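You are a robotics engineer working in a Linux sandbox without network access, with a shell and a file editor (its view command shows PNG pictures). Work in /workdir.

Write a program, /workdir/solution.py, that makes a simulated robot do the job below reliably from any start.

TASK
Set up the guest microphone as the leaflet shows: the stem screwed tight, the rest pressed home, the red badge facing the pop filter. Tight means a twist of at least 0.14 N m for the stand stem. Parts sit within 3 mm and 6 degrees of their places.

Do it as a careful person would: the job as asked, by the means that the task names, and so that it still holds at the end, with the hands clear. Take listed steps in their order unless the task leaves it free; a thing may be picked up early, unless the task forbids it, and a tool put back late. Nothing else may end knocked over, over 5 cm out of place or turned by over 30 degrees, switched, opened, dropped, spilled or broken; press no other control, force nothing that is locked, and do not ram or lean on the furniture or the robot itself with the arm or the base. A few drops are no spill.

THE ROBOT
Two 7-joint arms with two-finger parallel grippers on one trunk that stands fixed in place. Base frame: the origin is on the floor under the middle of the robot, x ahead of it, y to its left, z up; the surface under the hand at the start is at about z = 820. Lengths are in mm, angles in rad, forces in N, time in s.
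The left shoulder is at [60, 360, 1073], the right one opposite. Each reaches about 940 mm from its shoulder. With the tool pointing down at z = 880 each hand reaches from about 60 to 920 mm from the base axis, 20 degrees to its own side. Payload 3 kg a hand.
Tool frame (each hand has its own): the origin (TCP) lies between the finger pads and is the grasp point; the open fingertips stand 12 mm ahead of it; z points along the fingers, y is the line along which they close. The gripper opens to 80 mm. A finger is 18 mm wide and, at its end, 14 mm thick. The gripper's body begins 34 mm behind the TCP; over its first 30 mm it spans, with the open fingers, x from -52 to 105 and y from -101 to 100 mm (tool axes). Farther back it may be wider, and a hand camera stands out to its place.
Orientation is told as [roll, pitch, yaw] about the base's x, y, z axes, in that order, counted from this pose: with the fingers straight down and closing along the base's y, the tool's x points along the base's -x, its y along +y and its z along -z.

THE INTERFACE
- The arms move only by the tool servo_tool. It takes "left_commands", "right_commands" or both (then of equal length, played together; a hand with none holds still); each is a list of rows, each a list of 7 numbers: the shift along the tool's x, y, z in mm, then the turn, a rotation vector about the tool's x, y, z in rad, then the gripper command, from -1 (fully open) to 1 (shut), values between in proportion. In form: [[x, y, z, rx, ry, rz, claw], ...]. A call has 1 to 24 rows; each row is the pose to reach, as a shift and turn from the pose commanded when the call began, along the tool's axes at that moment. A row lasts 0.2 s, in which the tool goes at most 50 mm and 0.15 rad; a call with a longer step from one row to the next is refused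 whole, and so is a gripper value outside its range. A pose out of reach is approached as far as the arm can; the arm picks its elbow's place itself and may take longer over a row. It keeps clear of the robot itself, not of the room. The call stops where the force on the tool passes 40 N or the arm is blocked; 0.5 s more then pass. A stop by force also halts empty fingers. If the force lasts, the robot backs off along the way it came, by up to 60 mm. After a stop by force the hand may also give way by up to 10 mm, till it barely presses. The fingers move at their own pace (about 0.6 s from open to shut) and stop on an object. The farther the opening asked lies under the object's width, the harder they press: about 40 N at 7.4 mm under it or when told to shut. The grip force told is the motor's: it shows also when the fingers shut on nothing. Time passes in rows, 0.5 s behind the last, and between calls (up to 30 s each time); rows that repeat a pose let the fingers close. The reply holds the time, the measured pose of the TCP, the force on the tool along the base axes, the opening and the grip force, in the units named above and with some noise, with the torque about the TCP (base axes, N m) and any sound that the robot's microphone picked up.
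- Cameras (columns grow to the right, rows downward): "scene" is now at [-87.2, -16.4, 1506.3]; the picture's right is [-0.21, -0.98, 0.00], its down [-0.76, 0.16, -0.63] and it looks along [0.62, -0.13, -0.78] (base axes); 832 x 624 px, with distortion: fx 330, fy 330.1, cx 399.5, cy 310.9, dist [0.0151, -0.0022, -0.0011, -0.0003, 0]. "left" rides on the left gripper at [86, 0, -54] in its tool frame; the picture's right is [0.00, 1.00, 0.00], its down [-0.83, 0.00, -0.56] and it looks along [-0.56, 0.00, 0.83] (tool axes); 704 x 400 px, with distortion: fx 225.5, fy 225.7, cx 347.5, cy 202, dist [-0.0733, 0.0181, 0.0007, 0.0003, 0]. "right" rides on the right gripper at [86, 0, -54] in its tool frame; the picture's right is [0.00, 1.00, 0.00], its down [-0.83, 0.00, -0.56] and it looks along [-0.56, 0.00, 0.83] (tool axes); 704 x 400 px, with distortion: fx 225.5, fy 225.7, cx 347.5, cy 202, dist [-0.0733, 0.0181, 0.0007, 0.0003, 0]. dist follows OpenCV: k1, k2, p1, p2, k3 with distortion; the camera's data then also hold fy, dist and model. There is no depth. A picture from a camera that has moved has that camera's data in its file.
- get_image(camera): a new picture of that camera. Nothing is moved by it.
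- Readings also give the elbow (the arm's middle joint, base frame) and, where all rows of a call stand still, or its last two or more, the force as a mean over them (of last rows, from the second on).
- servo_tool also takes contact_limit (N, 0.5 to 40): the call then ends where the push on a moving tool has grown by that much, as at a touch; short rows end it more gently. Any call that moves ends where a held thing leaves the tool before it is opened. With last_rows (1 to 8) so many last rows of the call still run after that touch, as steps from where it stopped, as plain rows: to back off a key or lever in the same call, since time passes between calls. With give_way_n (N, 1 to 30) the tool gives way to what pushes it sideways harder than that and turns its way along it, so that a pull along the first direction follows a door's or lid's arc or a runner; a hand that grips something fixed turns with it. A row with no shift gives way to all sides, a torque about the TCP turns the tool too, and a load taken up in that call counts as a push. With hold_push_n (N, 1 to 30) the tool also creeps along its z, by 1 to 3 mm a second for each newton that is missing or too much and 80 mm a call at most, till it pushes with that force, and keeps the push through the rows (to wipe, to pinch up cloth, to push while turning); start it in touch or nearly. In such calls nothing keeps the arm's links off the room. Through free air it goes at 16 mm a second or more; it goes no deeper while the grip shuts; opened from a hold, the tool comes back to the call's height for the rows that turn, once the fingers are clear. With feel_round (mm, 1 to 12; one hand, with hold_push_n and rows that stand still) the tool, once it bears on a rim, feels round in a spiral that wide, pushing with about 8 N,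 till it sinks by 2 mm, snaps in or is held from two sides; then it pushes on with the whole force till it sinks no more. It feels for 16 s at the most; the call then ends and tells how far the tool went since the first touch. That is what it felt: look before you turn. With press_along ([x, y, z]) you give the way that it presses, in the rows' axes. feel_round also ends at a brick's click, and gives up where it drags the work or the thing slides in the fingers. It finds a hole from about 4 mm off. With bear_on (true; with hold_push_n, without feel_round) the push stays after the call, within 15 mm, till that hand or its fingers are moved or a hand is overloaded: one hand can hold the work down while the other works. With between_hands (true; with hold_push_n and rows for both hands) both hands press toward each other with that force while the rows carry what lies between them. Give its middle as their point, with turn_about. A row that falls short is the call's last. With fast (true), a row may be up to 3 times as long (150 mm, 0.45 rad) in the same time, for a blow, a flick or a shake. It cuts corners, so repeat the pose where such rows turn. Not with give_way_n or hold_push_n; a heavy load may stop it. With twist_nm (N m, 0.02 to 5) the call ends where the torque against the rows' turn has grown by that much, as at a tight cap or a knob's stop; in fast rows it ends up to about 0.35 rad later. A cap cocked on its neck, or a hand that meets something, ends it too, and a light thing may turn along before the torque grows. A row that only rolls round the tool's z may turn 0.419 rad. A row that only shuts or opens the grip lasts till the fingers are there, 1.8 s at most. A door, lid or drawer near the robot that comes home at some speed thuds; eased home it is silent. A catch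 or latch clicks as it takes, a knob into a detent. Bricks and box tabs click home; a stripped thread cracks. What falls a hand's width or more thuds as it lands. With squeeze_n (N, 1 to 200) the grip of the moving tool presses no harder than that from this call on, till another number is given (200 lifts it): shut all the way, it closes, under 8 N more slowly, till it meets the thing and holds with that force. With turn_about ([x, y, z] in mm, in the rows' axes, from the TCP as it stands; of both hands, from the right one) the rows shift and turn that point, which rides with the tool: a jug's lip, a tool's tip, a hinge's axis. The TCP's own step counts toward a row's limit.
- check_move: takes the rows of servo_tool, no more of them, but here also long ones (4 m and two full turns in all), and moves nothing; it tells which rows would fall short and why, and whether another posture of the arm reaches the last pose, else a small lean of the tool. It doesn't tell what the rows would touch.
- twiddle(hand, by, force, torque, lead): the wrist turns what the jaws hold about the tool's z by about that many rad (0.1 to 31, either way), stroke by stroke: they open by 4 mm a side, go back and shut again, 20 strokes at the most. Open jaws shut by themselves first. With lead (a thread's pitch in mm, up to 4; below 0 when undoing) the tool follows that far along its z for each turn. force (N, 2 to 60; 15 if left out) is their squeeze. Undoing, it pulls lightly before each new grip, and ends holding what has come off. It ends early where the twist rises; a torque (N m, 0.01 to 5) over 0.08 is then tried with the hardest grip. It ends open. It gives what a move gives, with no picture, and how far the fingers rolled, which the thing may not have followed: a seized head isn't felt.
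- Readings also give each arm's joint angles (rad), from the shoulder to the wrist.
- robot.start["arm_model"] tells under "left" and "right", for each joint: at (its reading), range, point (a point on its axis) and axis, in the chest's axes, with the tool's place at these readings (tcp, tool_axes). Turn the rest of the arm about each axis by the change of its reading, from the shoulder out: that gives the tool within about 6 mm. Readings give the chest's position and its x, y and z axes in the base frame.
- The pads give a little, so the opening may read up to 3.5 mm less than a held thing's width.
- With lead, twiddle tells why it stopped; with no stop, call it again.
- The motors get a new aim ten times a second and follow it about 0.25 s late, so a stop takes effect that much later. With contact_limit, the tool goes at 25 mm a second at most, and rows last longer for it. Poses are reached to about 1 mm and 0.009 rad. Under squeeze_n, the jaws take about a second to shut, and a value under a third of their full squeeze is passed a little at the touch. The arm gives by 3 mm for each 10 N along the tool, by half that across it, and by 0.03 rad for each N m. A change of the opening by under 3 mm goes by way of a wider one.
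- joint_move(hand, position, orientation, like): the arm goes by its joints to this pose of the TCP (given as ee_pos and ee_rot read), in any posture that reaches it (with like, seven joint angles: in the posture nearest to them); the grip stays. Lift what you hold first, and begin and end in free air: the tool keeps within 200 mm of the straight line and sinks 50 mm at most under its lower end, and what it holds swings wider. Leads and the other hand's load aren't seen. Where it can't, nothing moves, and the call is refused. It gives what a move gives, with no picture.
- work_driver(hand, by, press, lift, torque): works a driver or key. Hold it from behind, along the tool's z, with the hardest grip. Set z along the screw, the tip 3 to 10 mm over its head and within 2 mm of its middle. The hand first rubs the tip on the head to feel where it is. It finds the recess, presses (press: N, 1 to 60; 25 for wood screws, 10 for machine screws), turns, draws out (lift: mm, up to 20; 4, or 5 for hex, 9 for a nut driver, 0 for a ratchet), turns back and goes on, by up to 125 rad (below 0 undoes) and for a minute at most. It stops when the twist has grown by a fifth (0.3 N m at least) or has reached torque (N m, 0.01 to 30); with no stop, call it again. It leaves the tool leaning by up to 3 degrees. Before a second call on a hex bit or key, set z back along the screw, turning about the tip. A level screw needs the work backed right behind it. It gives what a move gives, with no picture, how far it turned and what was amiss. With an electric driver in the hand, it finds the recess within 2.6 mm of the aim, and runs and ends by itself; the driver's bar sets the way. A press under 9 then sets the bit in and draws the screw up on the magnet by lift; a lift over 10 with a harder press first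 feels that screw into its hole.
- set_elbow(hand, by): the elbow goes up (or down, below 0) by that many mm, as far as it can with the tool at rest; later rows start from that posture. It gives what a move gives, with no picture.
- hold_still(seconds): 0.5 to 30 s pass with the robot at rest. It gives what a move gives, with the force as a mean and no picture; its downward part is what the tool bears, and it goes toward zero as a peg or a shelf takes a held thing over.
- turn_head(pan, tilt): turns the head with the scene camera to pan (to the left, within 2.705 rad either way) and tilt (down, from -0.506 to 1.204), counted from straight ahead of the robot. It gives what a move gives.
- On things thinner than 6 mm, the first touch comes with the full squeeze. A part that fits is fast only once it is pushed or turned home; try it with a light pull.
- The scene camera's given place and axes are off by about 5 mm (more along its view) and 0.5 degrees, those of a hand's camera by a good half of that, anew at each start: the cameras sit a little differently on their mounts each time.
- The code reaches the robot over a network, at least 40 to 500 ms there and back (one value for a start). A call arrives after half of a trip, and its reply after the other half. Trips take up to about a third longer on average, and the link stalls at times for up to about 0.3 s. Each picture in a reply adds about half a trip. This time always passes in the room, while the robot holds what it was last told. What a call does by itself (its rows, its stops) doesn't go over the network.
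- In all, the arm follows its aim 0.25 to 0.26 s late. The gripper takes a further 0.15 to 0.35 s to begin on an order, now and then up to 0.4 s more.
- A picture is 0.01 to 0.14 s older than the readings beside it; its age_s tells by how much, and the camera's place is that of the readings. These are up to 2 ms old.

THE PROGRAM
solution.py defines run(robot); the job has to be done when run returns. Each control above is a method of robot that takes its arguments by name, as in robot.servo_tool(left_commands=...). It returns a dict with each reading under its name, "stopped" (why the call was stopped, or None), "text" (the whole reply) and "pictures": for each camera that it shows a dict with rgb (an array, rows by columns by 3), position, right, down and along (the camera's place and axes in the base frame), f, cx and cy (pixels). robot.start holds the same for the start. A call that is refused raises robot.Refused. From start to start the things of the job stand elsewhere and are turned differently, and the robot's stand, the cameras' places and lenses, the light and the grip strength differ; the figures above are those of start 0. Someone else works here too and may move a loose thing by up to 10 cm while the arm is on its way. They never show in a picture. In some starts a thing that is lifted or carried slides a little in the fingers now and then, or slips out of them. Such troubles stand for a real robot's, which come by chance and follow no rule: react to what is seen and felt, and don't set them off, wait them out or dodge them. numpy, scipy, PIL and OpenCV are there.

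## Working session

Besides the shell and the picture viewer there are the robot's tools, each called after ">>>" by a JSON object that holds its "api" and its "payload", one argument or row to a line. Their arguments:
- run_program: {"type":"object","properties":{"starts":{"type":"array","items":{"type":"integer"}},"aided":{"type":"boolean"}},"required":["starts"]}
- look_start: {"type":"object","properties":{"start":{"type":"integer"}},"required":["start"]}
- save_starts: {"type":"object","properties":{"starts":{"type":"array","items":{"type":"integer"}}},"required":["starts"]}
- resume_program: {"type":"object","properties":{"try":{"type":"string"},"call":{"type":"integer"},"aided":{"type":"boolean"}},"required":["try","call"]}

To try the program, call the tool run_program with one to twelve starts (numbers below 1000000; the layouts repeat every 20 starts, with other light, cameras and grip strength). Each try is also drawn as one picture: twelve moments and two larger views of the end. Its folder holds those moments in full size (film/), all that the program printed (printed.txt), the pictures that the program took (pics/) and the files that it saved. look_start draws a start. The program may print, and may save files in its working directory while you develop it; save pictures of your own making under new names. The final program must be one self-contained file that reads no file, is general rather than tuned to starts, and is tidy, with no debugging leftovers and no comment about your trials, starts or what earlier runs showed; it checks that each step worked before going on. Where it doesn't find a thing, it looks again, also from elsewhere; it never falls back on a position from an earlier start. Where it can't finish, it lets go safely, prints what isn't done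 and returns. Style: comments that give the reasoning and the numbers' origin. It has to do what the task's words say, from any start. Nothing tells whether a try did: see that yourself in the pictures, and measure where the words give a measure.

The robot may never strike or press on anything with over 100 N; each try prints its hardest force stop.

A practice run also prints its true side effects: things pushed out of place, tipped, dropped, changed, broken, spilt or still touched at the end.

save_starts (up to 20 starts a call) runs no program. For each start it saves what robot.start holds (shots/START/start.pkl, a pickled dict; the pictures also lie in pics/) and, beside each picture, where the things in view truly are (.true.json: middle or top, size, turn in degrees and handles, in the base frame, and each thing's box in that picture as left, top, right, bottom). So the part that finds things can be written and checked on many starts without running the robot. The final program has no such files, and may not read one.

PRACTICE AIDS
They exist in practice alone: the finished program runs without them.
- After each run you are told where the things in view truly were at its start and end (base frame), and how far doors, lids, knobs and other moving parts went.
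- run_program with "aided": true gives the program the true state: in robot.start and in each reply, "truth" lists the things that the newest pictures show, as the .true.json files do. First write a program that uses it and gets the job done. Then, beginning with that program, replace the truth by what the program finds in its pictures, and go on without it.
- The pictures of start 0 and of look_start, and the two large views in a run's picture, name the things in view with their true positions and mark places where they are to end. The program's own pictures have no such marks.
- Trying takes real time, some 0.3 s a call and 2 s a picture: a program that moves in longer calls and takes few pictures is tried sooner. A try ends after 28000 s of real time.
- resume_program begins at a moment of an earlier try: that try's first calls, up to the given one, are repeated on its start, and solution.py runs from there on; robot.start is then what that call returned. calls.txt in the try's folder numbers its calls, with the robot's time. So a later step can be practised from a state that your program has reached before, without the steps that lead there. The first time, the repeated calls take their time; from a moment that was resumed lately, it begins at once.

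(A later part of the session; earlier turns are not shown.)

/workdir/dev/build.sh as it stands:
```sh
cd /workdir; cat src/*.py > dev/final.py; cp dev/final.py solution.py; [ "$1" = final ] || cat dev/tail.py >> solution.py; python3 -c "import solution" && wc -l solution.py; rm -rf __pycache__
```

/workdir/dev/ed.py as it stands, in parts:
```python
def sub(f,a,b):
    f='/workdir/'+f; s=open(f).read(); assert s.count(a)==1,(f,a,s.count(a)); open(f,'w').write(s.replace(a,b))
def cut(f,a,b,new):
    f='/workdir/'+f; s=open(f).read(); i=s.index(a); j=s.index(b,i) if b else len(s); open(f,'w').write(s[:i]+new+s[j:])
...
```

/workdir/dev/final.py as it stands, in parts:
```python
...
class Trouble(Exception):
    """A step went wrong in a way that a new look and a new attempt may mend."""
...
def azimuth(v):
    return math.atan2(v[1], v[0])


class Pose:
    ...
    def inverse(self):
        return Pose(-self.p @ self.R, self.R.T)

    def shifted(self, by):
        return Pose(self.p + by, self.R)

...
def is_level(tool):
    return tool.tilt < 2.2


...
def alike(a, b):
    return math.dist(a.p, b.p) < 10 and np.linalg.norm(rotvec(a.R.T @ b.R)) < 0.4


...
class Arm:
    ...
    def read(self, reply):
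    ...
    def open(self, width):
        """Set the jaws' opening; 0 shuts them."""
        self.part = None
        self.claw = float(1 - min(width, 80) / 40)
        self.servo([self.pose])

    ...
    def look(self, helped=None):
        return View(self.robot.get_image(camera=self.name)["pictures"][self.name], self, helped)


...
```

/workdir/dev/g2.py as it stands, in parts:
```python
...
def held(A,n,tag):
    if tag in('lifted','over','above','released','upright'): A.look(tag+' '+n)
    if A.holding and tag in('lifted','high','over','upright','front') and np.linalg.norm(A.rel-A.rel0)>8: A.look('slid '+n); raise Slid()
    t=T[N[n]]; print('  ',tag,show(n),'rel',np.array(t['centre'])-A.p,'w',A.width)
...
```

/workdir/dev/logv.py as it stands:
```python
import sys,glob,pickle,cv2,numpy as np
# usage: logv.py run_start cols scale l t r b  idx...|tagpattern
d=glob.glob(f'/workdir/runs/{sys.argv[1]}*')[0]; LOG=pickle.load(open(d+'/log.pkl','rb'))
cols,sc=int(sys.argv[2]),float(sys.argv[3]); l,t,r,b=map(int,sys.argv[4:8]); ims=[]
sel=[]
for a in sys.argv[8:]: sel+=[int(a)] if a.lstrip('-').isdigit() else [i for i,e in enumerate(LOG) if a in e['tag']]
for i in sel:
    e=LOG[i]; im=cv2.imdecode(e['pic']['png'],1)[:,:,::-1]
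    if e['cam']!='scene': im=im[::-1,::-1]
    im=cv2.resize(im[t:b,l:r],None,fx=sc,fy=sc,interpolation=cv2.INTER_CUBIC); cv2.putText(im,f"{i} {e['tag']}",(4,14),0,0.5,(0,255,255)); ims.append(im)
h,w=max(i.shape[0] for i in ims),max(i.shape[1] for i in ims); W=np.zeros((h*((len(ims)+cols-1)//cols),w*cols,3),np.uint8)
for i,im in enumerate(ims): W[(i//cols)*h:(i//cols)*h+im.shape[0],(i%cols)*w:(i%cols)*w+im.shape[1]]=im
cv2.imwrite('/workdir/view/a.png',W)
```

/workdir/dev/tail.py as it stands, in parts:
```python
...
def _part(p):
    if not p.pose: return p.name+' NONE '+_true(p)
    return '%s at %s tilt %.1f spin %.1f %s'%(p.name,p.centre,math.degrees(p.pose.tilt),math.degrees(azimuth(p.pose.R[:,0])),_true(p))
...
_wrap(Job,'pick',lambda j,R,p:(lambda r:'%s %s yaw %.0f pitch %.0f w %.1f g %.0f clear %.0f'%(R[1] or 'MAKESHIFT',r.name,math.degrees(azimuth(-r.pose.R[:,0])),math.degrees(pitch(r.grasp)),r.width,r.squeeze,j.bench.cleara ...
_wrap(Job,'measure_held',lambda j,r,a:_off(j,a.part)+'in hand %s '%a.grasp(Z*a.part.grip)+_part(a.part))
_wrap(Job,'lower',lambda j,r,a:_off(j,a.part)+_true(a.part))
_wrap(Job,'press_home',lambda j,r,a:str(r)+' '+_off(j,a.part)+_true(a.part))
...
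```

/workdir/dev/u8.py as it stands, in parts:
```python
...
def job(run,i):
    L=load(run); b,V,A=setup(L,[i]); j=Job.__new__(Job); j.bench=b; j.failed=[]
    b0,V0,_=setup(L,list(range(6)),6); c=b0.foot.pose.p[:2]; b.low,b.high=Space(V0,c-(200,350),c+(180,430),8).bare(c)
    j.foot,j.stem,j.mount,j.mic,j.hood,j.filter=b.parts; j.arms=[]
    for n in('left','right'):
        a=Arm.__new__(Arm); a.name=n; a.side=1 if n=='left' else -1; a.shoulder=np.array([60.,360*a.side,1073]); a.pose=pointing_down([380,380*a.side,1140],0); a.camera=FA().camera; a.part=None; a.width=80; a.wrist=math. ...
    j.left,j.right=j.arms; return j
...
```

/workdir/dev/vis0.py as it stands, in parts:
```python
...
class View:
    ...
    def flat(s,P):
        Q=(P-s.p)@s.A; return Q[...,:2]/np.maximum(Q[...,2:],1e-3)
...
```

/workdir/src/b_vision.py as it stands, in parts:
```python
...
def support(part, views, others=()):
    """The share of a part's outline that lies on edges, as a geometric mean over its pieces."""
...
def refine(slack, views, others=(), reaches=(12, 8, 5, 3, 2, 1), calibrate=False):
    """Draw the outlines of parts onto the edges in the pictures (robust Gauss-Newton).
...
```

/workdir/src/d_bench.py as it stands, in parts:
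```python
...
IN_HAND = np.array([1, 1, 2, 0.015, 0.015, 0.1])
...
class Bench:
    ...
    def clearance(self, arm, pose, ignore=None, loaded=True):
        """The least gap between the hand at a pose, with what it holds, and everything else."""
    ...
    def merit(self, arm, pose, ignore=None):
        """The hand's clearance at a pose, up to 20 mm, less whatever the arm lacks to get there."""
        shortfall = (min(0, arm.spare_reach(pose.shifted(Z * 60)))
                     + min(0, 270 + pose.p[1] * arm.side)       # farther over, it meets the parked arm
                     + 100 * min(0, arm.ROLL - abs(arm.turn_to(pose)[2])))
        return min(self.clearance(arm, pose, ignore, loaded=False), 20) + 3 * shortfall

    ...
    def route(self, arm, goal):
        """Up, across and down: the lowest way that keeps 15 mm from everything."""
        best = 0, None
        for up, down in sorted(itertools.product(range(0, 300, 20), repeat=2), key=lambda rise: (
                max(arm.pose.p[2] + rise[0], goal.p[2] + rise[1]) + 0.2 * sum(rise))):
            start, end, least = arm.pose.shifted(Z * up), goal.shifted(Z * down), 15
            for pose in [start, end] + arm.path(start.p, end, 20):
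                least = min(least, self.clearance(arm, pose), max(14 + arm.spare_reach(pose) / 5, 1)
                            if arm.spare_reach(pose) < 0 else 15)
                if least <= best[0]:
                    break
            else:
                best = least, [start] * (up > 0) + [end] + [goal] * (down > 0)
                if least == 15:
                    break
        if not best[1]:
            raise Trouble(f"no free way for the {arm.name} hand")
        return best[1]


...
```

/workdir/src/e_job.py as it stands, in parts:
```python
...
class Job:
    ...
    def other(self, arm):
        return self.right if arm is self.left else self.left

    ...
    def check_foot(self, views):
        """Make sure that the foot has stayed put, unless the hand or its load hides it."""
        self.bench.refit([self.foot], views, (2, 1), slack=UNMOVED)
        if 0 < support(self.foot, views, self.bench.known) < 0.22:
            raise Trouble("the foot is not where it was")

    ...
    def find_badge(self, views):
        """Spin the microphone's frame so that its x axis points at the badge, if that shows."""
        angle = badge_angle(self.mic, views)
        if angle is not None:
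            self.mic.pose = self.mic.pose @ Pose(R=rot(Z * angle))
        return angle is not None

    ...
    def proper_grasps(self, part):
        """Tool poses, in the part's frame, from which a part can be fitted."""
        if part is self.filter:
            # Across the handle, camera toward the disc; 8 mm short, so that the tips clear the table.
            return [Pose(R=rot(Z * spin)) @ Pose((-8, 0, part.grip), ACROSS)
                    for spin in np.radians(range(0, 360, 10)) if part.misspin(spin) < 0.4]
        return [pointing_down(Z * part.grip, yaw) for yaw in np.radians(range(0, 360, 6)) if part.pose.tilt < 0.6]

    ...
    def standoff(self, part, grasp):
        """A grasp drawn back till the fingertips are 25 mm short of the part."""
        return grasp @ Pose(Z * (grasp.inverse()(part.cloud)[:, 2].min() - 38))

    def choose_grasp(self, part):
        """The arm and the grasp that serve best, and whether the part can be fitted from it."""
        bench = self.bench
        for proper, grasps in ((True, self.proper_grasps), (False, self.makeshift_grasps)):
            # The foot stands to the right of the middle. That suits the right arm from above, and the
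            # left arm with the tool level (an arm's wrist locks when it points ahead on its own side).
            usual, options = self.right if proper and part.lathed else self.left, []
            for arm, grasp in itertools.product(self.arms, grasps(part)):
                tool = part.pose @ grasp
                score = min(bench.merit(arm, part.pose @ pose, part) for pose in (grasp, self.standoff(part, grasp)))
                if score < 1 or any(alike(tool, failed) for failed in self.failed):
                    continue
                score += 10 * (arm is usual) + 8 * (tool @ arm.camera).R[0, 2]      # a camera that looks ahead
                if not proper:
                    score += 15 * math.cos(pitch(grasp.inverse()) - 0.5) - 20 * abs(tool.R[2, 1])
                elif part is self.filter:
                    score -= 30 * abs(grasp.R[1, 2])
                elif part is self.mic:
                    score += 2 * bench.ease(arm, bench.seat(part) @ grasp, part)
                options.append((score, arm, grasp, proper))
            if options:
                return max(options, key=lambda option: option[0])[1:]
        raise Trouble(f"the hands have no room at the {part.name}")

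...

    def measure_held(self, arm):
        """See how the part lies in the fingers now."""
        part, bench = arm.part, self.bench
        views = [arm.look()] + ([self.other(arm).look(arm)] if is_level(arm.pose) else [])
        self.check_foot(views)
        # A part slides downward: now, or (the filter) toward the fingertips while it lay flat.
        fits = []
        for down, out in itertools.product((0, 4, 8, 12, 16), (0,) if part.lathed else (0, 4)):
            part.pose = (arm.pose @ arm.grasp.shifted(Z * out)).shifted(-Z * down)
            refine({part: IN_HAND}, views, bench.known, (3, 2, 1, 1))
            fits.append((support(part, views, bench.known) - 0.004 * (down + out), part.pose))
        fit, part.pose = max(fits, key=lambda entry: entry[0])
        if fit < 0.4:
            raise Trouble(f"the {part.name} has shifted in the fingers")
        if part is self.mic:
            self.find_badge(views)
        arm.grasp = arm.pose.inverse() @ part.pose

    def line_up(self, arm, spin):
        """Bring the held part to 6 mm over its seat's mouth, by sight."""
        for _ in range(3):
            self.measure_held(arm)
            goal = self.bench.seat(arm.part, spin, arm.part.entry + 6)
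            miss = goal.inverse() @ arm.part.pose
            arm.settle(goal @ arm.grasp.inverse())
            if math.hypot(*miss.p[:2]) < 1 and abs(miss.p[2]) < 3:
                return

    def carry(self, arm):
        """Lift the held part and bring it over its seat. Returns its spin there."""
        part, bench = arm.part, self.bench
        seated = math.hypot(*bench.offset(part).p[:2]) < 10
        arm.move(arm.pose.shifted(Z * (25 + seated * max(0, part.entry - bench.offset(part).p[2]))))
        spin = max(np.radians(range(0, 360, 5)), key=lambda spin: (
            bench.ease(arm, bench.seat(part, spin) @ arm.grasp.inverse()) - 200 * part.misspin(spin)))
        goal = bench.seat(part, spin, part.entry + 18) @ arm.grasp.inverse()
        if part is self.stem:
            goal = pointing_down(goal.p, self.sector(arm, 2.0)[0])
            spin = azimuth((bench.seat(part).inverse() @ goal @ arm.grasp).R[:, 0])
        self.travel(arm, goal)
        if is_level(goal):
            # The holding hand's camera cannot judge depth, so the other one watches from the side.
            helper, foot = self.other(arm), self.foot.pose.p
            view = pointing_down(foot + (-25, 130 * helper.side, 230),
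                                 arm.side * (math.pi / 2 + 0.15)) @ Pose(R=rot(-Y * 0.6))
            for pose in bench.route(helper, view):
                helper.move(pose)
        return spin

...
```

```bash
cd /workdir; grep -h "survey\|pick" runs/028_start111/trace.txt | cut -c1-150 | head -4; cat > dev/u11.py <<'E'
exec(open('/workdir/dev/u8.py').read().split("if __name__")[0])
j=job('030_start31',22); b=j.bench; p=j.mount; print(b.low,b.high)
for a in j.arms:
    print(a.name,' '.join('%d:%.0f/%.0f'%(math.degrees(azimuth(-(p.pose@g).R[:,0])),b.merit(a,p.pose@g,p),b.merit(a,p.pose@j.standoff(p,g),p)) for g in j.proper_grasps(p)[::2]))
E
python3 dev/u11.py; grep -n "#16[6-9]\|#17[0-6]" runs/030_start32/all.txt | cut -c1-220; python3 dev/logv.py 030_start32 2 1 0 0 704 400 36 37
```

```text
  27.3  survey  #18 L5 edges -152 132 cams [ 80.2  -1.7 -46.3] [ 85.4   0.6 -56.3]
  47.5  pick stem #29 L7 right yaw 18 w 24.0 g 41 clear 6
 284.4  survey  #105 L21 edges -149 135 cams [ 80.2  -1.7 -46.3] [ 85.4   0.6 -56.3]
 303.3  pick shock mount #118 L23 right yaw 24 w 56.9 g 41 clear -3
[np.float64(363.95879850337326), np.float64(-346.82579158421385)] [np.float64(655.9587985033733), np.float64(361.17420841578615)]
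left 0:-14/-6 11:-14/-6 23:-3/0 35:-8/18 47:-19/7 59:-26/-4 71:-77/-53 83:-137/-116 95:-200/-179 107:-207/-181 119:-142/-116 131:-75/-49 143:-31/-5 155:-35/-9 167:-34/-8 179:-28/-2 -168:-34/-8 -156:-35/-9 -144:-31/-5 -132:-22/4 -120:-26/-4 -108:-29/-6 -96:-26/-5 -84:-26/-6 -72:-29/-3 -60:-26/-0 -48:-19/7 -36:-8/-2 -24:-16/-6 -12:-13/-6
right 0:-14/-6 11:-14/-6 23:-3/0 35:-8/18 47:-19/7 59:-26/-4 71:-29/-6 83:-26/-5 95:-26/-6 107:-29/-3 119:-26/-0 131:-22/4 143:-31/-5 155:-35/-9 167:-34/-8 179:-28/-2 -168:-34/-8 -156:-35/-9 -144:-31/-5 -132:-28/-2 -120:-95/-73 -108:-160/-137 -96:-221/-200 -84:-184/-163 -72:-124/-98 -60:-58/-32 -48:-19/7 -36:-8/-2 -24:-16/-6 -12:-13/-6
129: 380.7 #167 servo_tool right  [458.6, 18.4, 920.1] [ 0. -0. 26.] [ 1.1  0.2 -0.4  2.2  0.1  0.7  0.2] [147.9, -237.5, 1363.6] 36.0 40.0 [1.1, 1.3, -0.5] 
130: 381.6 #168 servo_tool right  [459.7, 18.3, 946.6] [ 0. -0. 26.] [ 1.1  0.2 -0.4  2.2  0.1  0.8  0.2] [144.8, -252.8, 1371.2] 35.3 34.9 [-0.3, -0.3, 2.1] 
131: 383.1 #169 servo_tool right  [459.7, 17.6, 1065.3] [ 0. -0. 26.] [ 1.1  0.  -0.4  2.1  0.   1.1  0.3] [123.1, -298.1, 1389.6] 35.1 39.7 [0.2, 0.7, -2.6] 
132: 384.8 #170 servo_tool right  [519.2, -116.3, 1071.5] [ 0.  0. -7.] [ 1.  -0.1 -0.5  2.2 -0.   1.1  0.6] [119.0, -344.6, 1394.1] 34.8 40.2 [-1.0, 0.4, -0.8] 
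133: 392.0 #172 servo_tool right contact=10 [458.0, 21.6, 1080.5] [-0. -0. 27.] [ 1.1  0.  -0.3  2.  -0.   1.1  0.3] [117.5, -304.6, 1387.4] 34.8 39.6 [-0.3, -0.6, -2.1] 
134: 397.5 #173 servo_tool right contact=10 [459.3, 16.7, 959.6] [ 0.  0. 26.] [ 1.2  0.2 -0.4  2.2  0.1  0.8  0.2] [139.7, -259.6, 1372.2] 34.8 40.4 [0.2, 0.9, -2.8] 
135: 399.4 #174 servo_tool right contact=4 [459.0, 17.5, 944.7] [ 0.  0. 26.] [ 1.2  0.2 -0.4  2.2  0.1  0.8  0.2] [143.5, -254.0, 1369.7] 34.8 40.0 [-0.1, 0.3, -2.7] stopped in row 6 (right hand): touch
136: 400.7 #175 servo_tool right  [459.1, 17.7, 944.9] [ 0.  0. 26.] [ 1.2  0.2 -0.4  2.2  0.1  0.8  0.2] [143.5, -254.0, 1369.7] 58.3 0.0 [0.0, 0.1, 0.7] 
137: 402.4 #176 servo_tool right  [459.0, 16.3, 1015.3] [ 0.  0. 26.] [ 1.2  0.1 -0.4  2.1  0.   0.9  0.3] [131.6, -284.5, 1382.9] 58.3 0.0 [-0.3, -0.4, -0.2] 
```

View /workdir/view/a.png

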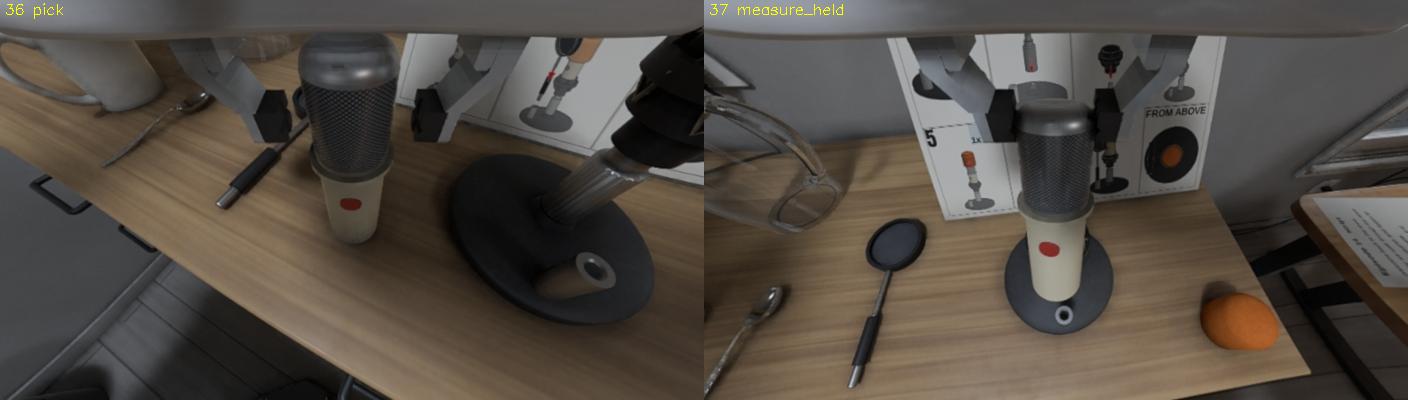

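```bash
cd /workdir; python3 - <<'E'
exec(open('dev/ed.py').read())
sub(D,'''        """Up, across and down: the lowest way that keeps 15 mm from everything."""
        best = 0, None
''','''        """Up, across and down: the lowest way that keeps 15 mm from everything, or else the widest."""
        # A hand that starts or ends in a tight spot is only asked not to get into a tighter one.
        best = min(2, self.clearance(arm, arm.pose), max(-8, self.clearance(arm, goal))) - 2, None
''')
sub(E,'''                if score < 1 or any(alike(tool, failed) for failed in self.failed):
''','''                # The hand's model is some 5 mm oversize, which is used up before a part is moved.
                if score < -6 * proper or any(alike(tool, failed) for failed in self.failed):
''')
cut(E,'''    def measure_held(self, arm):''','''    def line_up''','''    def measure_held(self, arm):
        """See how the part lies in the fingers now. Returns the pictures."""
        part, bench = arm.part, self.bench
        views = [arm.look()] + ([self.other(arm).look(arm)] if is_level(arm.pose) else [])
        # A part slides downward: now, or (the filter) toward the fingertips while it lay flat.
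        fits = []
        for down, out in itertools.product(range(0, 28, 4), (0, 4) if is_level(arm.pose) else [0]):
            part.pose = (arm.pose @ arm.grasp.shifted(Z * out)).shifted(-Z * down)
            refine({part: IN_HAND}, views, bench.known, (3, 2, 1, 1))
            fits.append((support(part, views, bench.known) - 0.004 * (down + out), part.pose))
        fit, part.pose = max(fits, key=lambda entry: entry[0])
        if part is self.mic:
            self.find_badge(views)
        # The pads are about 20 mm long, so a part that has slid by over 15 mm is barely held.
        if fit < 0.4 or arm.pose.inverse()(part.pose(Z * part.grip))[2] > 15:
            raise Trouble(f"the {part.name} has shifted in the fingers")
        arm.grasp = arm.pose.inverse() @ part.pose
        return views

''')
sub(E,'''            self.measure_held(arm)
            goal =''','''            self.check_foot(self.measure_held(arm))
            goal =''')
sub(E,'''        spin = max(np.radians(range(0, 360, 5))''','''        self.measure_held(arm)
        spin = max(np.radians(range(0, 360, 5))''')
sub(T,"+_part(a.part))\n_wrap(Job,'lower'","+_part(a.part)+' sup %.2f'%support(a.part,r,j.bench.known))\n_wrap(Job,'lower'")
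E
cat dev/ed.py; grep -n -A22 "def measure_held" src/e_job.py | tail -5; sh dev/build.sh
```

```text
def sub(f,a,b):
    f='/workdir/'+f; s=open(f).read(); assert s.count(a)==1,(f,a,s.count(a)); open(f,'w').write(s.replace(a,b))
def cut(f,a,b,new):
    f='/workdir/'+f; s=open(f).read(); i=s.index(a); j=s.index(b,i) if b else len(s); open(f,'w').write(s[:i]+new+s[j:])
A,B,C,D,E,T='src/a_geometry.py','src/b_vision.py','src/c_arm.py','src/d_bench.py','src/e_job.py','dev/tail.py'
243-
244-    def line_up(self, arm, spin):
245-        """Bring the held part to 6 mm over its seat's mouth, by sight."""
246-        for _ in range(3):
247-            self.check_foot(self.measure_held(arm))
1413 solution.py
```

>>> {"api": "run_program", "payload": {
  "starts": [51,37,52,54,42,48],
  "aided": true
}}

```text
start 51: the program ran to its end; ended at 855 s after 465 calls; force stops 0; side effects: none; picture: runs/031_start51/film.png
truly, at the start (base frame, mm): guest microphone middle [491.0, 76.0, 884.0], turned -47.0 degrees; stand stem middle [414.0, 48.0, 855.0], turned 156.0 degrees; shock mount middle [601.0, 61.0, 845.0], turned -90.0 degrees; foam hood middle [503.0, -249.0, 851.0], turned 41.0 degrees; pop filter middle [495.0, 192.0, 827.0], turned -89.0 degrees; water jug middle [680.0, 330.0, 925.0], turned -90.0 degrees; mug middle [480.0, 420.0, 867.0], turned 180.0 degrees; teaspoon middle [470.0, 320.0, 827.0], turned -5.0 degrees; kettle base plug middle [858.0, 480.0, 980.0], turned -90.0 degrees; leaflet middle [749.0, -65.0, 953.0], turned -90.0 degrees; microphone foot middle [520.0, -65.0, 845.0], turned -90.0 degrees; kettle lid middle [711.0, 665.0, 1035.0], turned to -0.0 degrees (shut 0.0, open 82.0); spray bottle trigger middle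 [272.0, -545.0, 1045.0], turned to -0.0 degrees (shut 0.0, open 20.0); kettle switch middle [613.0, 613.0, 858.0], turned to 0.0 degrees (shut 0.0, open 14.0); kettle base cord middle [825.0, 513.0, 855.0]; kettle middle [710.0, 637.0, 934.0], turned -90.0 degrees
truly, at the end (base frame, mm): guest microphone middle [519.0, -65.0, 988.0], turned -89.0 degrees; stand stem middle [520.0, -65.0, 882.0], turned -174.0 degrees; shock mount middle [520.0, -65.0, 929.0], turned -89.0 degrees; foam hood middle [519.0, -65.0, 1034.0], turned 35.0 degrees; pop filter middle [464.0, -65.0, 954.0], turned -90.0 degrees; spray bottle trigger middle [272.0, -545.0, 1045.0], turned to -0.0 degrees (shut 0.0, open 20.0); mug middle [480.0, 420.0, 867.0], turned 180.0 degrees; spray bottle middle [235.0, -545.0, 955.0], turned -180.0 degrees; mug middle [365.0, -560.0, 867.0], turned 110.0 degrees; teaspoon middle [470.0, 320.0, 827.0], turned -5.0 degrees; water jug middle [680.0, 330.0, 925.0], turned -90.0 degrees; tumbler middle [230.0, -635.0, 866.0], turned -90.0 degrees; script sheet middle [505.0, -620.0, 820.0], its own corners [[419.0, -715.0, 820.0], [566.0, -733.0, 821.0], [591.0, -525.0, 820.0], [444.0, -507.0, 820.0]], 100% lying open; kettle switch middle [613.0, 613.0, 858.0], turned to 0.0 degrees (shut 0.0, open 14.0); coaster middle [355.0, -675.0, 823.0], turned -73.0 degrees
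truly, parts that move: kettle lid turns from 0 (shut) to 82 (open) degrees: -0 at the start, -0 to -0 on the way, -0 at the end; spray bottle trigger turns from 0 (shut) to 20 (open) degrees: -0 at the start, -0 to -0 on the way, -0 at the end; kettle switch turns from 0 (shut) to 14 (open) degrees: 0 at the start, 0 to 0 on the way, 0 at the end; cards drawer slides from 0 (shut) to 300 (open) mm: 0 at the start, 0 to 0 on the way, 0 at the end; on air switch turns from 0 (shut) to 24 (open) degrees: -0 at the start, -0 to -0 on the way, -0 at the end; cleaning drawer slides from 0 (shut) to 300 (open) mm: 0 at the start, 0 to 0 on the way, 0 at the end; stationery drawer slides from 0 (shut) to 300 (open) mm: 0 at the start, 0 to 0 on the way, 0 at the end
Trying again: the shock mount is not firmly in the fingers.
Trying again: the shock mount is not where it was.
Trying again: the foam hood has shifted in the fingers.
The microphone is set up.

start 37: the program ran to its end; ended at 585 s after 276 calls; force stops 0; side effects: none; picture: runs/031_start37/film.png
truly, at the start (base frame, mm): guest microphone middle [530.0, -186.0, 884.0], turned -75.0 degrees; stand stem middle [687.0, -173.0, 855.0], turned 126.0 degrees; shock mount middle [636.0, 56.0, 845.0], turned -82.0 degrees; foam hood middle [665.0, -246.0, 851.0], turned 22.0 degrees; pop filter middle [622.0, 174.0, 827.0], turned -93.0 degrees; teaspoon middle [570.0, 320.0, 827.0], turned -5.0 degrees; water jug middle [780.0, 330.0, 925.0], turned -90.0 degrees; spray bottle trigger middle [372.0, -545.0, 1045.0], turned to -0.0 degrees (shut 0.0, open 20.0); mug middle [580.0, 420.0, 867.0], turned 180.0 degrees; microphone foot middle [620.0, -65.0, 845.0], turned -90.0 degrees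; tumbler middle [850.0, 200.0, 1368.0], turned -90.0 degrees; mug middle [465.0, -560.0, 867.0], turned 110.0 degrees; spray bottle middle [335.0, -545.0, 955.0], turned -180.0 degrees; tumbler middle [850.0, 100.0, 1368.0], turned -90.0 degrees; leaflet middle [849.0, -65.0, 953.0], turned -90.0 degrees; script sheet middle [605.0, -620.0, 820.0], its own corners [[519.0, -715.0, 820.0], [666.0, -733.0, 821.0], [691.0, -525.0, 820.0], [544.0, -507.0, 820.0]], 100% lying open
truly, at the end (base frame, mm): guest microphone middle [618.0, -66.0, 988.0], turned -90.0 degrees; stand stem middle [619.0, -65.0, 882.0], turned 154.0 degrees; shock mount middle [619.0, -65.0, 929.0], turned -126.0 degrees; foam hood middle [618.0, -66.0, 1034.0], turned 11.0 degrees; pop filter middle [563.0, -65.0, 954.0], turned -91.0 degrees; spray bottle trigger middle [372.0, -545.0, 1045.0], turned to -0.0 degrees (shut 0.0, open 20.0); spray bottle middle [335.0, -545.0, 955.0], turned -180.0 degrees; mug middle [465.0, -560.0, 867.0], turned 110.0 degrees; mug middle [580.0, 420.0, 867.0], turned 180.0 degrees; teaspoon middle [570.0, 320.0, 827.0], turned -5.0 degrees; tumbler middle [330.0, -635.0, 866.0], turned -90.0 degrees; coaster middle [455.0, -675.0, 823.0], turned -73.0 degrees
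truly, parts that move: spray bottle trigger turns from 0 (shut) to 20 (open) degrees: -0 at the start, -0 to -0 on the way, -0 at the end; cards drawer slides from 0 (shut) to 300 (open) mm: 0 at the start, 0 to 0 on the way, 0 at the end; on air switch turns from 0 (shut) to 24 (open) degrees: -0 at the start, -0 to -0 on the way, -0 at the end; cleaning drawer slides from 0 (shut) to 300 (open) mm: 0 at the start, 0 to 0 on the way, 0 at the end; stationery drawer slides from 0 (shut) to 300 (open) mm: 0 at the start, 0 to 0 on the way, 0 at the end
The microphone is set up.

start 52: the program ran to its end; ended at 614 s after 280 calls; force stops 0; side effects: none; picture: runs/031_start52/film.png
truly, at the start (base frame, mm): guest microphone middle [458.0, 19.0, 884.0], turned -66.0 degrees; stand stem middle [412.0, -81.0, 855.0], turned 173.0 degrees; shock mount middle [538.0, 6.0, 845.0], turned -82.0 degrees; foam hood middle [432.0, -309.0, 851.0], turned 171.0 degrees; pop filter middle [523.0, 120.0, 827.0], turned -92.0 degrees; leaflet middle [722.0, -157.0, 953.0], turned -89.0 degrees; water jug middle [680.0, 280.0, 925.0], turned -90.0 degrees; teaspoon middle [470.0, 270.0, 827.0], turned -5.0 degrees; microphone foot middle [520.0, -115.0, 845.0], turned -90.0 degrees; mug middle [480.0, 370.0, 867.0], turned 180.0 degrees; spray bottle trigger middle [272.0, -595.0, 1045.0], turned to -0.0 degrees (shut 0.0, open 20.0); mug middle [365.0, -610.0, 867.0], turned 110.0 degrees
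truly, at the end (base frame, mm): guest microphone middle [521.0, -115.0, 988.0], turned -90.0 degrees; stand stem middle [520.0, -115.0, 882.0], turned -157.0 degrees; shock mount middle [520.0, -115.0, 929.0], turned -123.0 degrees; foam hood middle [521.0, -115.0, 1034.0], turned 160.0 degrees; pop filter middle [464.0, -115.0, 954.0], turned -90.0 degrees; spray bottle trigger middle [272.0, -595.0, 1045.0], turned to -0.0 degrees (shut 0.0, open 20.0); mug middle [480.0, 370.0, 867.0], turned 180.0 degrees; spray bottle middle [235.0, -595.0, 955.0], turned -180.0 degrees; teaspoon middle [470.0, 270.0, 827.0], turned -5.0 degrees; mug middle [365.0, -610.0, 867.0], turned 110.0 degrees; water jug middle [680.0, 280.0, 925.0], turned -90.0 degrees; kettle switch middle [613.0, 563.0, 858.0], turned to 0.0 degrees (shut 0.0, open 14.0); microphone foot middle [520.0, -115.0, 845.0], turned -90.0 degrees; tumbler middle [230.0, -685.0, 866.0], turned -90.0 degrees; script sheet middle [505.0, -670.0, 820.0], its own corners [[419.0, -765.0, 820.0], [566.0, -783.0, 821.0], [591.0, -575.0, 820.0], [444.0, -557.0, 820.0]], 100% lying open
truly, parts that move: spray bottle trigger turns from 0 (shut) to 20 (open) degrees: -0 at the start, -0 to -0 on the way, -0 at the end; kettle switch turns from 0 (shut) to 14 (open) degrees: 0 at the start, 0 to 0 on the way, 0 at the end; kettle lid turns from 0 (shut) to 82 (open) degrees: -0 at the start, -0 to -0 on the way, -0 at the end; cards drawer slides from 0 (shut) to 300 (open) mm: 0 at the start, 0 to 0 on the way, 0 at the end; on air switch turns from 0 (shut) to 24 (open) degrees: -0 at the start, -0 to -0 on the way, -0 at the end; cleaning drawer slides from 0 (shut) to 300 (open) mm: 0 at the start, 0 to 0 on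 the way, 0 at the end; stationery drawer slides from 0 (shut) to 300 (open) mm: 0 at the start, 0 to 0 on the way, 0 at the end
The microphone is set up.

start 54: the program ran to its end; ended at 630 s after 320 calls; force stops 0; side effects: none; picture: runs/031_start54/film.png
truly, at the start (base frame, mm): guest microphone middle [506.0, -198.0, 884.0], turned -76.0 degrees; stand stem middle [517.0, 260.0, 855.0], turned 80.0 degrees; shock mount middle [542.0, 68.0, 845.0], turned 135.0 degrees; foam hood middle [599.0, -265.0, 851.0], turned -115.0 degrees; pop filter middle [544.0, 183.0, 827.0], turned -88.0 degrees; water jug middle [730.0, 330.0, 925.0], turned -90.0 degrees; microphone foot middle [570.0, -65.0, 845.0], turned -90.0 degrees; teaspoon middle [520.0, 320.0, 827.0], turned -5.0 degrees; mug middle [530.0, 420.0, 867.0], turned 180.0 degrees; leaflet middle [799.0, -65.0, 953.0], turned -90.0 degrees; spray bottle trigger middle [322.0, -545.0, 1045.0], turned to -0.0 degrees (shut 0.0, open 20.0); mug middle [415.0, -560.0, 867.0], turned 110.0 degrees; kettle base plug middle [908.0, 480.0, 980.0], turned -90.0 degrees; spray bottle middle [285.0, -545.0, 955.0], turned 180.0 degrees; cards drawer middle [563.0, -36.0, 691.0], slid to 0.0 (shut 0.0, open 300.0)
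truly, at the end (base frame, mm): guest microphone middle [569.0, -66.0, 988.0], turned -90.0 degrees; stand stem middle [569.0, -66.0, 882.0], turned 99.0 degrees; shock mount middle [569.0, -66.0, 929.0], turned 160.0 degrees; foam hood middle [569.0, -66.0, 1034.0], turned -105.0 degrees; pop filter middle [513.0, -65.0, 954.0], turned -91.0 degrees; spray bottle trigger middle [322.0, -545.0, 1045.0], turned to -0.0 degrees (shut 0.0, open 20.0); spray bottle middle [285.0, -545.0, 955.0], turned 180.0 degrees; mug middle [530.0, 420.0, 867.0], turned 180.0 degrees; mug middle [415.0, -560.0, 867.0], turned 110.0 degrees; teaspoon middle [520.0, 320.0, 827.0], turned -5.0 degrees; tumbler middle [280.0, -635.0, 866.0], turned -90.0 degrees; water jug middle [730.0, 330.0, 925.0], turned -90.0 degrees; coaster middle [405.0, -675.0, 823.0], turned -73.0 degrees; script sheet middle [555.0, -620.0, 820.0], its own corners [[469.0, -715.0, 820.0], [615.0, -733.0, 821.0], [641.0, -525.0, 820.0], [494.0, -507.0, 820.0]], 100% lying open
truly, parts that move: spray bottle trigger turns from 0 (shut) to 20 (open) degrees: -0 at the start, -0 to -0 on the way, -0 at the end; cards drawer slides from 0 (shut) to 300 (open) mm: 0 at the start, 0 to 0 on the way, 0 at the end; on air switch turns from 0 (shut) to 24 (open) degrees: -0 at the start, -0 to -0 on the way, -0 at the end; stationery drawer slides from 0 (shut) to 300 (open) mm: 0 at the start, 0 to 0 on the way, 0 at the end; kettle switch turns from 0 (shut) to 14 (open) degrees: 0 at the start, 0 to 0 on the way, 0 at the end; spares drawer slides from 0 (shut) to 300 (open) mm: 0 at the start, 0 to 0 on the way, 0 at the end; cleaning drawer slides from 0 (shut) to 300 (open) mm: 0 at the start, 0 to 0 on the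 way, 0 at the end
Trying again: the foam hood is not where it was.
The microphone is set up.

start 42: the program ran to its end; ended at 728 s after 300 calls; force stops 0; side effects: none; picture: runs/031_start42/film.png
truly, at the start (base frame, mm): guest microphone middle [639.0, -248.0, 884.0], turned -27.0 degrees; stand stem middle [606.0, 45.0, 855.0], turned 83.0 degrees; shock mount middle [760.0, 63.0, 845.0], turned 106.0 degrees; foam hood middle [773.0, -227.0, 851.0], turned -142.0 degrees; pop filter middle [700.0, 178.0, 827.0], turned -92.0 degrees; spray bottle trigger middle [472.0, -545.0, 1045.0], turned to -0.0 degrees (shut 0.0, open 20.0); teaspoon middle [670.0, 320.0, 827.0], turned -5.0 degrees; tumbler middle [950.0, 200.0, 1368.0], turned -90.0 degrees; mug middle [680.0, 420.0, 867.0], turned 180.0 degrees; water jug middle [880.0, 330.0, 925.0], turned -90.0 degrees; spray bottle middle [435.0, -545.0, 955.0], turned 180.0 degrees; tumbler middle [950.0, 100.0, 1368.0], turned -90.0 degrees; mug middle [980.0, 370.0, 1369.0], turned 140.0 degrees; mug middle [565.0, -560.0, 867.0], turned 110.0 degrees; microphone foot middle [720.0, -65.0, 845.0], turned -90.0 degrees
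truly, at the end (base frame, mm): guest microphone middle [709.0, -65.0, 988.0], turned -91.0 degrees; stand stem middle [709.0, -65.0, 882.0], turned 134.0 degrees; shock mount middle [709.0, -65.0, 929.0], turned 85.0 degrees; foam hood middle [709.0, -65.0, 1034.0], turned -130.0 degrees; pop filter middle [653.0, -63.0, 954.0], turned -93.0 degrees; spray bottle trigger middle [472.0, -545.0, 1045.0], turned to -0.0 degrees (shut 0.0, open 20.0); spray bottle middle [435.0, -545.0, 955.0], turned 180.0 degrees; mug middle [565.0, -560.0, 867.0], turned 110.0 degrees; tumbler middle [430.0, -635.0, 866.0], turned -90.0 degrees; mug middle [680.0, 420.0, 867.0], turned 180.0 degrees; cleaning cloth middle [252.0, -627.0, 821.0], its own corners [[143.0, -527.0, 821.0], [156.0, -734.0, 821.0], [355.0, -723.0, 821.0], [342.0, -517.0, 822.0]], 100% lying open; teaspoon middle [670.0, 320.0, 827.0], turned -5.0 degrees
truly, parts that move: spray bottle trigger turns from 0 (shut) to 20 (open) degrees: -0 at the start, -0 to -0 on the way, -0 at the end; cards drawer slides from 0 (shut) to 300 (open) mm: 0 at the start, 0 to 0 on the way, 0 at the end; on air switch turns from 0 (shut) to 24 (open) degrees: -0 at the start, -0 to -0 on the way, -0 at the end; cleaning drawer slides from 0 (shut) to 300 (open) mm: 0 at the start, 0 to 0 on the way, 0 at the end; stationery drawer slides from 0 (shut) to 300 (open) mm: 0 at the start, 0 to 0 on the way, 0 at the end
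The microphone is set up.

start 48: the program ran to its end; ended at 727 s after 372 calls; force stops 0; side effects: none; picture: runs/031_start48/film.png
truly, at the start (base frame, mm): guest microphone middle [323.0, -276.0, 884.0], turned 1.0 degrees; stand stem middle [346.0, -170.0, 855.0], turned 120.0 degrees; shock mount middle [496.0, 68.0, 845.0], turned -64.0 degrees; foam hood middle [488.0, -203.0, 851.0], turned 97.0 degrees; pop filter middle [397.0, 190.0, 827.0], turned -96.0 degrees; microphone foot middle [420.0, -65.0, 845.0], turned -90.0 degrees; leaflet middle [649.0, -65.0, 953.0], turned -90.0 degrees; teaspoon middle [370.0, 320.0, 827.0], turned -5.0 degrees; succulent middle [660.0, -130.0, 1374.0], turned -90.0 degrees; water jug middle [580.0, 330.0, 925.0], turned -90.0 degrees; tumbler middle [650.0, 100.0, 1368.0], turned -90.0 degrees; cards drawer middle [413.0, -36.0, 691.0], slid to 0.0 (shut 0.0, open 300.0); tumbler middle [650.0, 200.0, 1368.0], turned -90.0 degrees; mug middle [380.0, 420.0, 867.0], turned 180.0 degrees; spray bottle trigger middle [172.0, -545.0, 1045.0], turned to -0.0 degrees (shut 0.0, open 20.0)
truly, at the end (base frame, mm): guest microphone middle [420.0, -64.0, 988.0], turned -90.0 degrees; stand stem middle [420.0, -65.0, 882.0], turned -123.0 degrees; shock mount middle [420.0, -65.0, 929.0], turned -64.0 degrees; foam hood middle [420.0, -64.0, 1034.0], turned 144.0 degrees; pop filter middle [363.0, -65.0, 955.0], turned -91.0 degrees; mug middle [380.0, 420.0, 867.0], turned 180.0 degrees; spray bottle trigger middle [172.0, -545.0, 1045.0], turned to -0.0 degrees (shut 0.0, open 20.0); water jug middle [580.0, 330.0, 925.0], turned -90.0 degrees; teaspoon middle [370.0, 320.0,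 827.0], turned -5.0 degrees; mug middle [265.0, -560.0, 867.0], turned 110.0 degrees; spray bottle middle [135.0, -545.0, 955.0], turned -180.0 degrees; on air switch middle [758.0, -415.0, 1120.0], turned to -0.0 degrees (shut 0.0, open 24.0); kettle lid middle [611.0, 665.0, 1035.0], turned to -0.0 degrees (shut 0.0, open 82.0); mug middle [680.0, 370.0, 1369.0], turned 140.0 degrees; tumbler middle [650.0, 200.0, 1368.0], turned -90.0 degrees; kettle switch middle [513.0, 613.0, 858.0], turned to 0.0 degrees (shut 0.0, open 14.0)
truly, parts that move: cards drawer slides from 0 (shut) to 300 (open) mm: 0 at the start, 0 to 0 on the way, 0 at the end; spray bottle trigger turns from 0 (shut) to 20 (open) degrees: -0 at the start, -0 to -0 on the way, -0 at the end; kettle lid turns from 0 (shut) to 82 (open) degrees: -0 at the start, -0 to -0 on the way, -0 at the end; kettle switch turns from 0 (shut) to 14 (open) degrees: 0 at the start, 0 to 0 on the way, 0 at the end; on air switch turns from 0 (shut) to 24 (open) degrees: -0 at the start, -0 to -0 on the way, -0 at the end; cleaning drawer slides from 0 (shut) to 300 (open) mm: 0 at the start, 0 to 0 on the way, 0 at the end; stationery drawer slides from 0 (shut) to 300 (open) mm: 0 at the start, 0 to 0 on the way, 0 at the end
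Trying again: the stem has shifted in the fingers.
Trying again: the foam hood is not where it was.
Trying again: the foam hood is not firmly in the fingers.
The microphone is set up.
```

```bash
cd /workdir; grep -h -B2 "has shifted" runs/031_*/trace.txt | cut -c1-170; grep -h "^ *[0-9.]*   measure_held" runs/031_*/trace.txt | awk '{print $NF}' | sort | tr '\n' ' '; echo; sed -n 7,28p runs/031_start42/trace.txt | cut -c1-190
```

```text
  53.0   track stem  #25 L7 stem at [ 346.1 -170.4  855.5] tilt 0.0 spin -0.0 T[346 -170 855] y120 t0 sup 0.55 pres 0.88
  54.6  pick stem #26 L7 True right yaw -60 pitch 90 w 24.2 g 39 clear 22
  55.5    TROUBLE the stem has shifted in the fingers | stem T[347 -170 880] y120 t0
--
 538.5   measure_held right #272 L68 off [  15.7  183.4 -156.6] tilt 0.5 spin 179.8 in hand [-1.8  0.2 -0.6] foam hood at [ 504.5 -248.1  877. ] tilt 0.5 spin 0.0 T[504 -
 543.2  carry right #274 L68 
 543.2   TROUBLE the foam hood has shifted in the fingers | foam hood T[518 -69 1087] y35 t1
0.50 0.51 0.52 0.61 0.67 0.68 0.71 0.72 0.74 0.75 0.75 0.76 0.77 0.78 0.79 0.79 0.80 0.80 0.80 0.81 0.81 0.82 0.82 0.83 0.84 0.86 0.86 0.88 0.89 0.89 0.90 0.90 0.91 0.92 
          pop filter at [696.9 177.6 826.9] tilt 90.0 spin -126.5 T[700 178 827] y-92 t90
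  56.9   track stem  #21 L6 stem at [607.5  45.1 855.5] tilt 0.0 spin 0.0 T[606 45 855] y83 t0 sup 0.56 pres 0.90
  65.0   track stem  #26 L7 stem at [607.7  45.4 855.6] tilt 0.0 spin 0.0 T[606 45 855] y83 t0 sup 0.65 pres 1.00
  69.1  pick stem #28 L7 True right yaw 0 pitch 90 w 23.9 g 39 clear 27
  70.3   measure_held right #30 L8 off [ 109.9 -111.6    0.4] tilt 0.2 spin 179.5 in hand [ 0.3  0.4 -0.9] stem at [608.5  45.7 881.8] tilt 0.2 spin 0.0 T[607 46 881] y83 t0 sup 0.51
  74.0  carry right #31 L8 
  74.0  measure_held right #32 L9 off [ 1.3  0.8 25.8] tilt 0.1 spin -132.2 in hand [-0.   0.4 -0.7] stem at [718.2 -65.6 907.2] tilt 0.1 spin 48.4 T[718 -67 907] y132 t0 sup 0.67
  78.4  measure_held right #36 L10 off [-0.1 -0.7 17.1] tilt 0.1 spin -131.6 in hand [-0.1  0.4 -0.7] stem at [720.  -64.1 898.5] tilt 0.1 spin 48.9 T[719 -66 898] y132 t0 sup 0.68
  84.6    #40 servo_t r contact=4 [719.8, -64.5, 895.0] y49 w 23.9 | stopped in row 4 (right hand): touch
  84.6   lower right #40 L10 off [ 0.7 -0.  11.8] tilt 0.4 spin -131.6 T[719 -66 893] y132 t1
  88.0  start_thread right  #41 L10 off [-0.6 -1.4 11.8] tilt 0.5 spin 132.2 T[719 -62 893] y35 t1
  95.6  measure_held right #44 L11 off [-0.6  0.3 19.8] tilt 0.0 spin -132.2 in hand [ 0.   0.4 -0.7] stem at [720.8 -64.8 901.2] tilt 0.0 spin 48.2 T[720 -66 901] y131 t0 sup 0.74
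  97.5  measure_held right #46 L12 off [ 0.2  0.2 16.1] tilt 0.0 spin -131.6 in hand [-0.1  0.4 -0.7] stem at [719.9 -64.6 897.5] tilt 0.0 spin 48.9 T[719 -66 897] y132 t0 sup 0.66
 100.4    #47 servo_t r contact=4 [720.6, -64.5, 890.1] y50 w 23.9 | stopped in row 5 (right hand): touch
 100.4   lower right #47 L12 off [-0.3 -0.1  6.9] tilt 0.1 spin -131.1 T[720 -66 888] y132 t0
 118.0   #48 servo_t r hold_pu=8 feel_ro=4 [713.2, -67.0, 890.1] y48 w 23.8 | the right tool went since the first touch: [-7.4, -2.7, -0.1]
 121.4  start_thread right  #49 L12 off [6.4 5.  6.5] tilt 0.4 spin 131.3 T[712 -68 887] y33 t0
 124.5  #50 servo_t r contact=9 [710.7, -66.5, 889.8] y-48 w 23.8 | stopped in row 11 (right hand): touch
 151.4   #57 twiddle r by=3.0 [709.9, -65.3, 888.5] y-9 w 38.2 | fingers rolled: 3.002 strokes: 3
 174.7   #62 twiddle r by=3.0 [709.0, -65.1, 887.7] y-9 w 38.7 | fingers rolled: 3.002 strokes: 3
 199.3   #68 twiddle r by=3.0 [709.2, -64.8, 887.1] y-8 w 38.4 | fingers rolled: 3.002 strokes: 3
 219.2   #70 twiddle r by=3.0 [708.5, -64.8, 886.0] y-14 w 38.4 | fingers rolled: 3.002 strokes: 3
```

```bash
cd /workdir; for f in runs/0{25,26,27,28,29,30,31}_*/trace.txt; do grep -h -B1 "start_thread" $f | grep "lower\|feel" | sed 's/.*off \[//; s/\].*T\[/ T/; s/\].*//' | awk '{printf "%s(%s) ", $3, $6}'; done; echo; grep -h -c "feel_ro" runs/0{29,30,31}_*/trace.txt | tr '\n' ' '; grep -h "feel_ro" runs/0{25,29,30,31}_*/trace.txt | cut -c1-170; sed -n 1,3p runs/031_start42/trace.txt | cut -c1-200
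```

```text
6.5(888) 6.3(888) 7.5(888) 6.2(888) 6.4(888) 10.6(892) 6.7(888) 6.4(888) 6.5(888) 7.(888) 7.(888) 6.4(888) 6.7(888) 6.4(888) 11.(893) 12.(892) 6.9(888) 6.2(888) 6.4(888) 6.6(888) 8.1(888) 6.6(888) 6.5(888) 8.4(888) 10.6(892) 7.(888) 6.6(888) 6.8(888) 6.5(888) 6.2(888) 6.1(888) 6.8(888) 6.6(888) 6.8(888) 11.8(893) servo_t(feel_ro=4) 7.5(888) 6.7(888) 7.6(888) 6.6(888) 
0 0 1 0 0 0 0 0 0 0 0 0 0 0 0 0 0 0 0 0 0 1 0 2 0 0  630.4   #294 servo_t l hold_pu=10 feel_ro=4 [655.6, -65.7, 898.0] y3 w 12.7 | the left tool went since the first touch: [2.3, -0.5, -20.0] heard: snap stopped in row 3 (
 118.0   #48 servo_t r hold_pu=8 feel_ro=4 [713.2, -67.0, 890.1] y48 w 23.8 | the right tool went since the first touch: [-7.4, -2.7, -0.1]
 727.6   #385 servo_t l hold_pu=10 feel_ro=4 [454.3, -64.3, 896.8] y-67 w 12.9 | the left tool went since the first touch: [-3.6, 0.5, -21.0] heard: snap stopped in row 3
 831.8   #453 servo_t l hold_pu=10 feel_ro=4 [455.5, -64.7, 898.4] y-21 w 12.6 | the left tool went since the first touch: [-0.3, 0.5, -0.8] heard: snap stopped in row 3 
  33.5  survey  #18 L5 edges -148 132 cams [ 81.6   0.2 -53.2] [ 88.   -0.7 -57.9]
          foot at [719.5 -64.8 844.9] tilt 0.0 spin -179.5 T[720 -65 845] y-90 t0
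          stem at [603.5  44.9 855.5] tilt 0.0 spin 0.0 T[606 45 855] y83 t0
```

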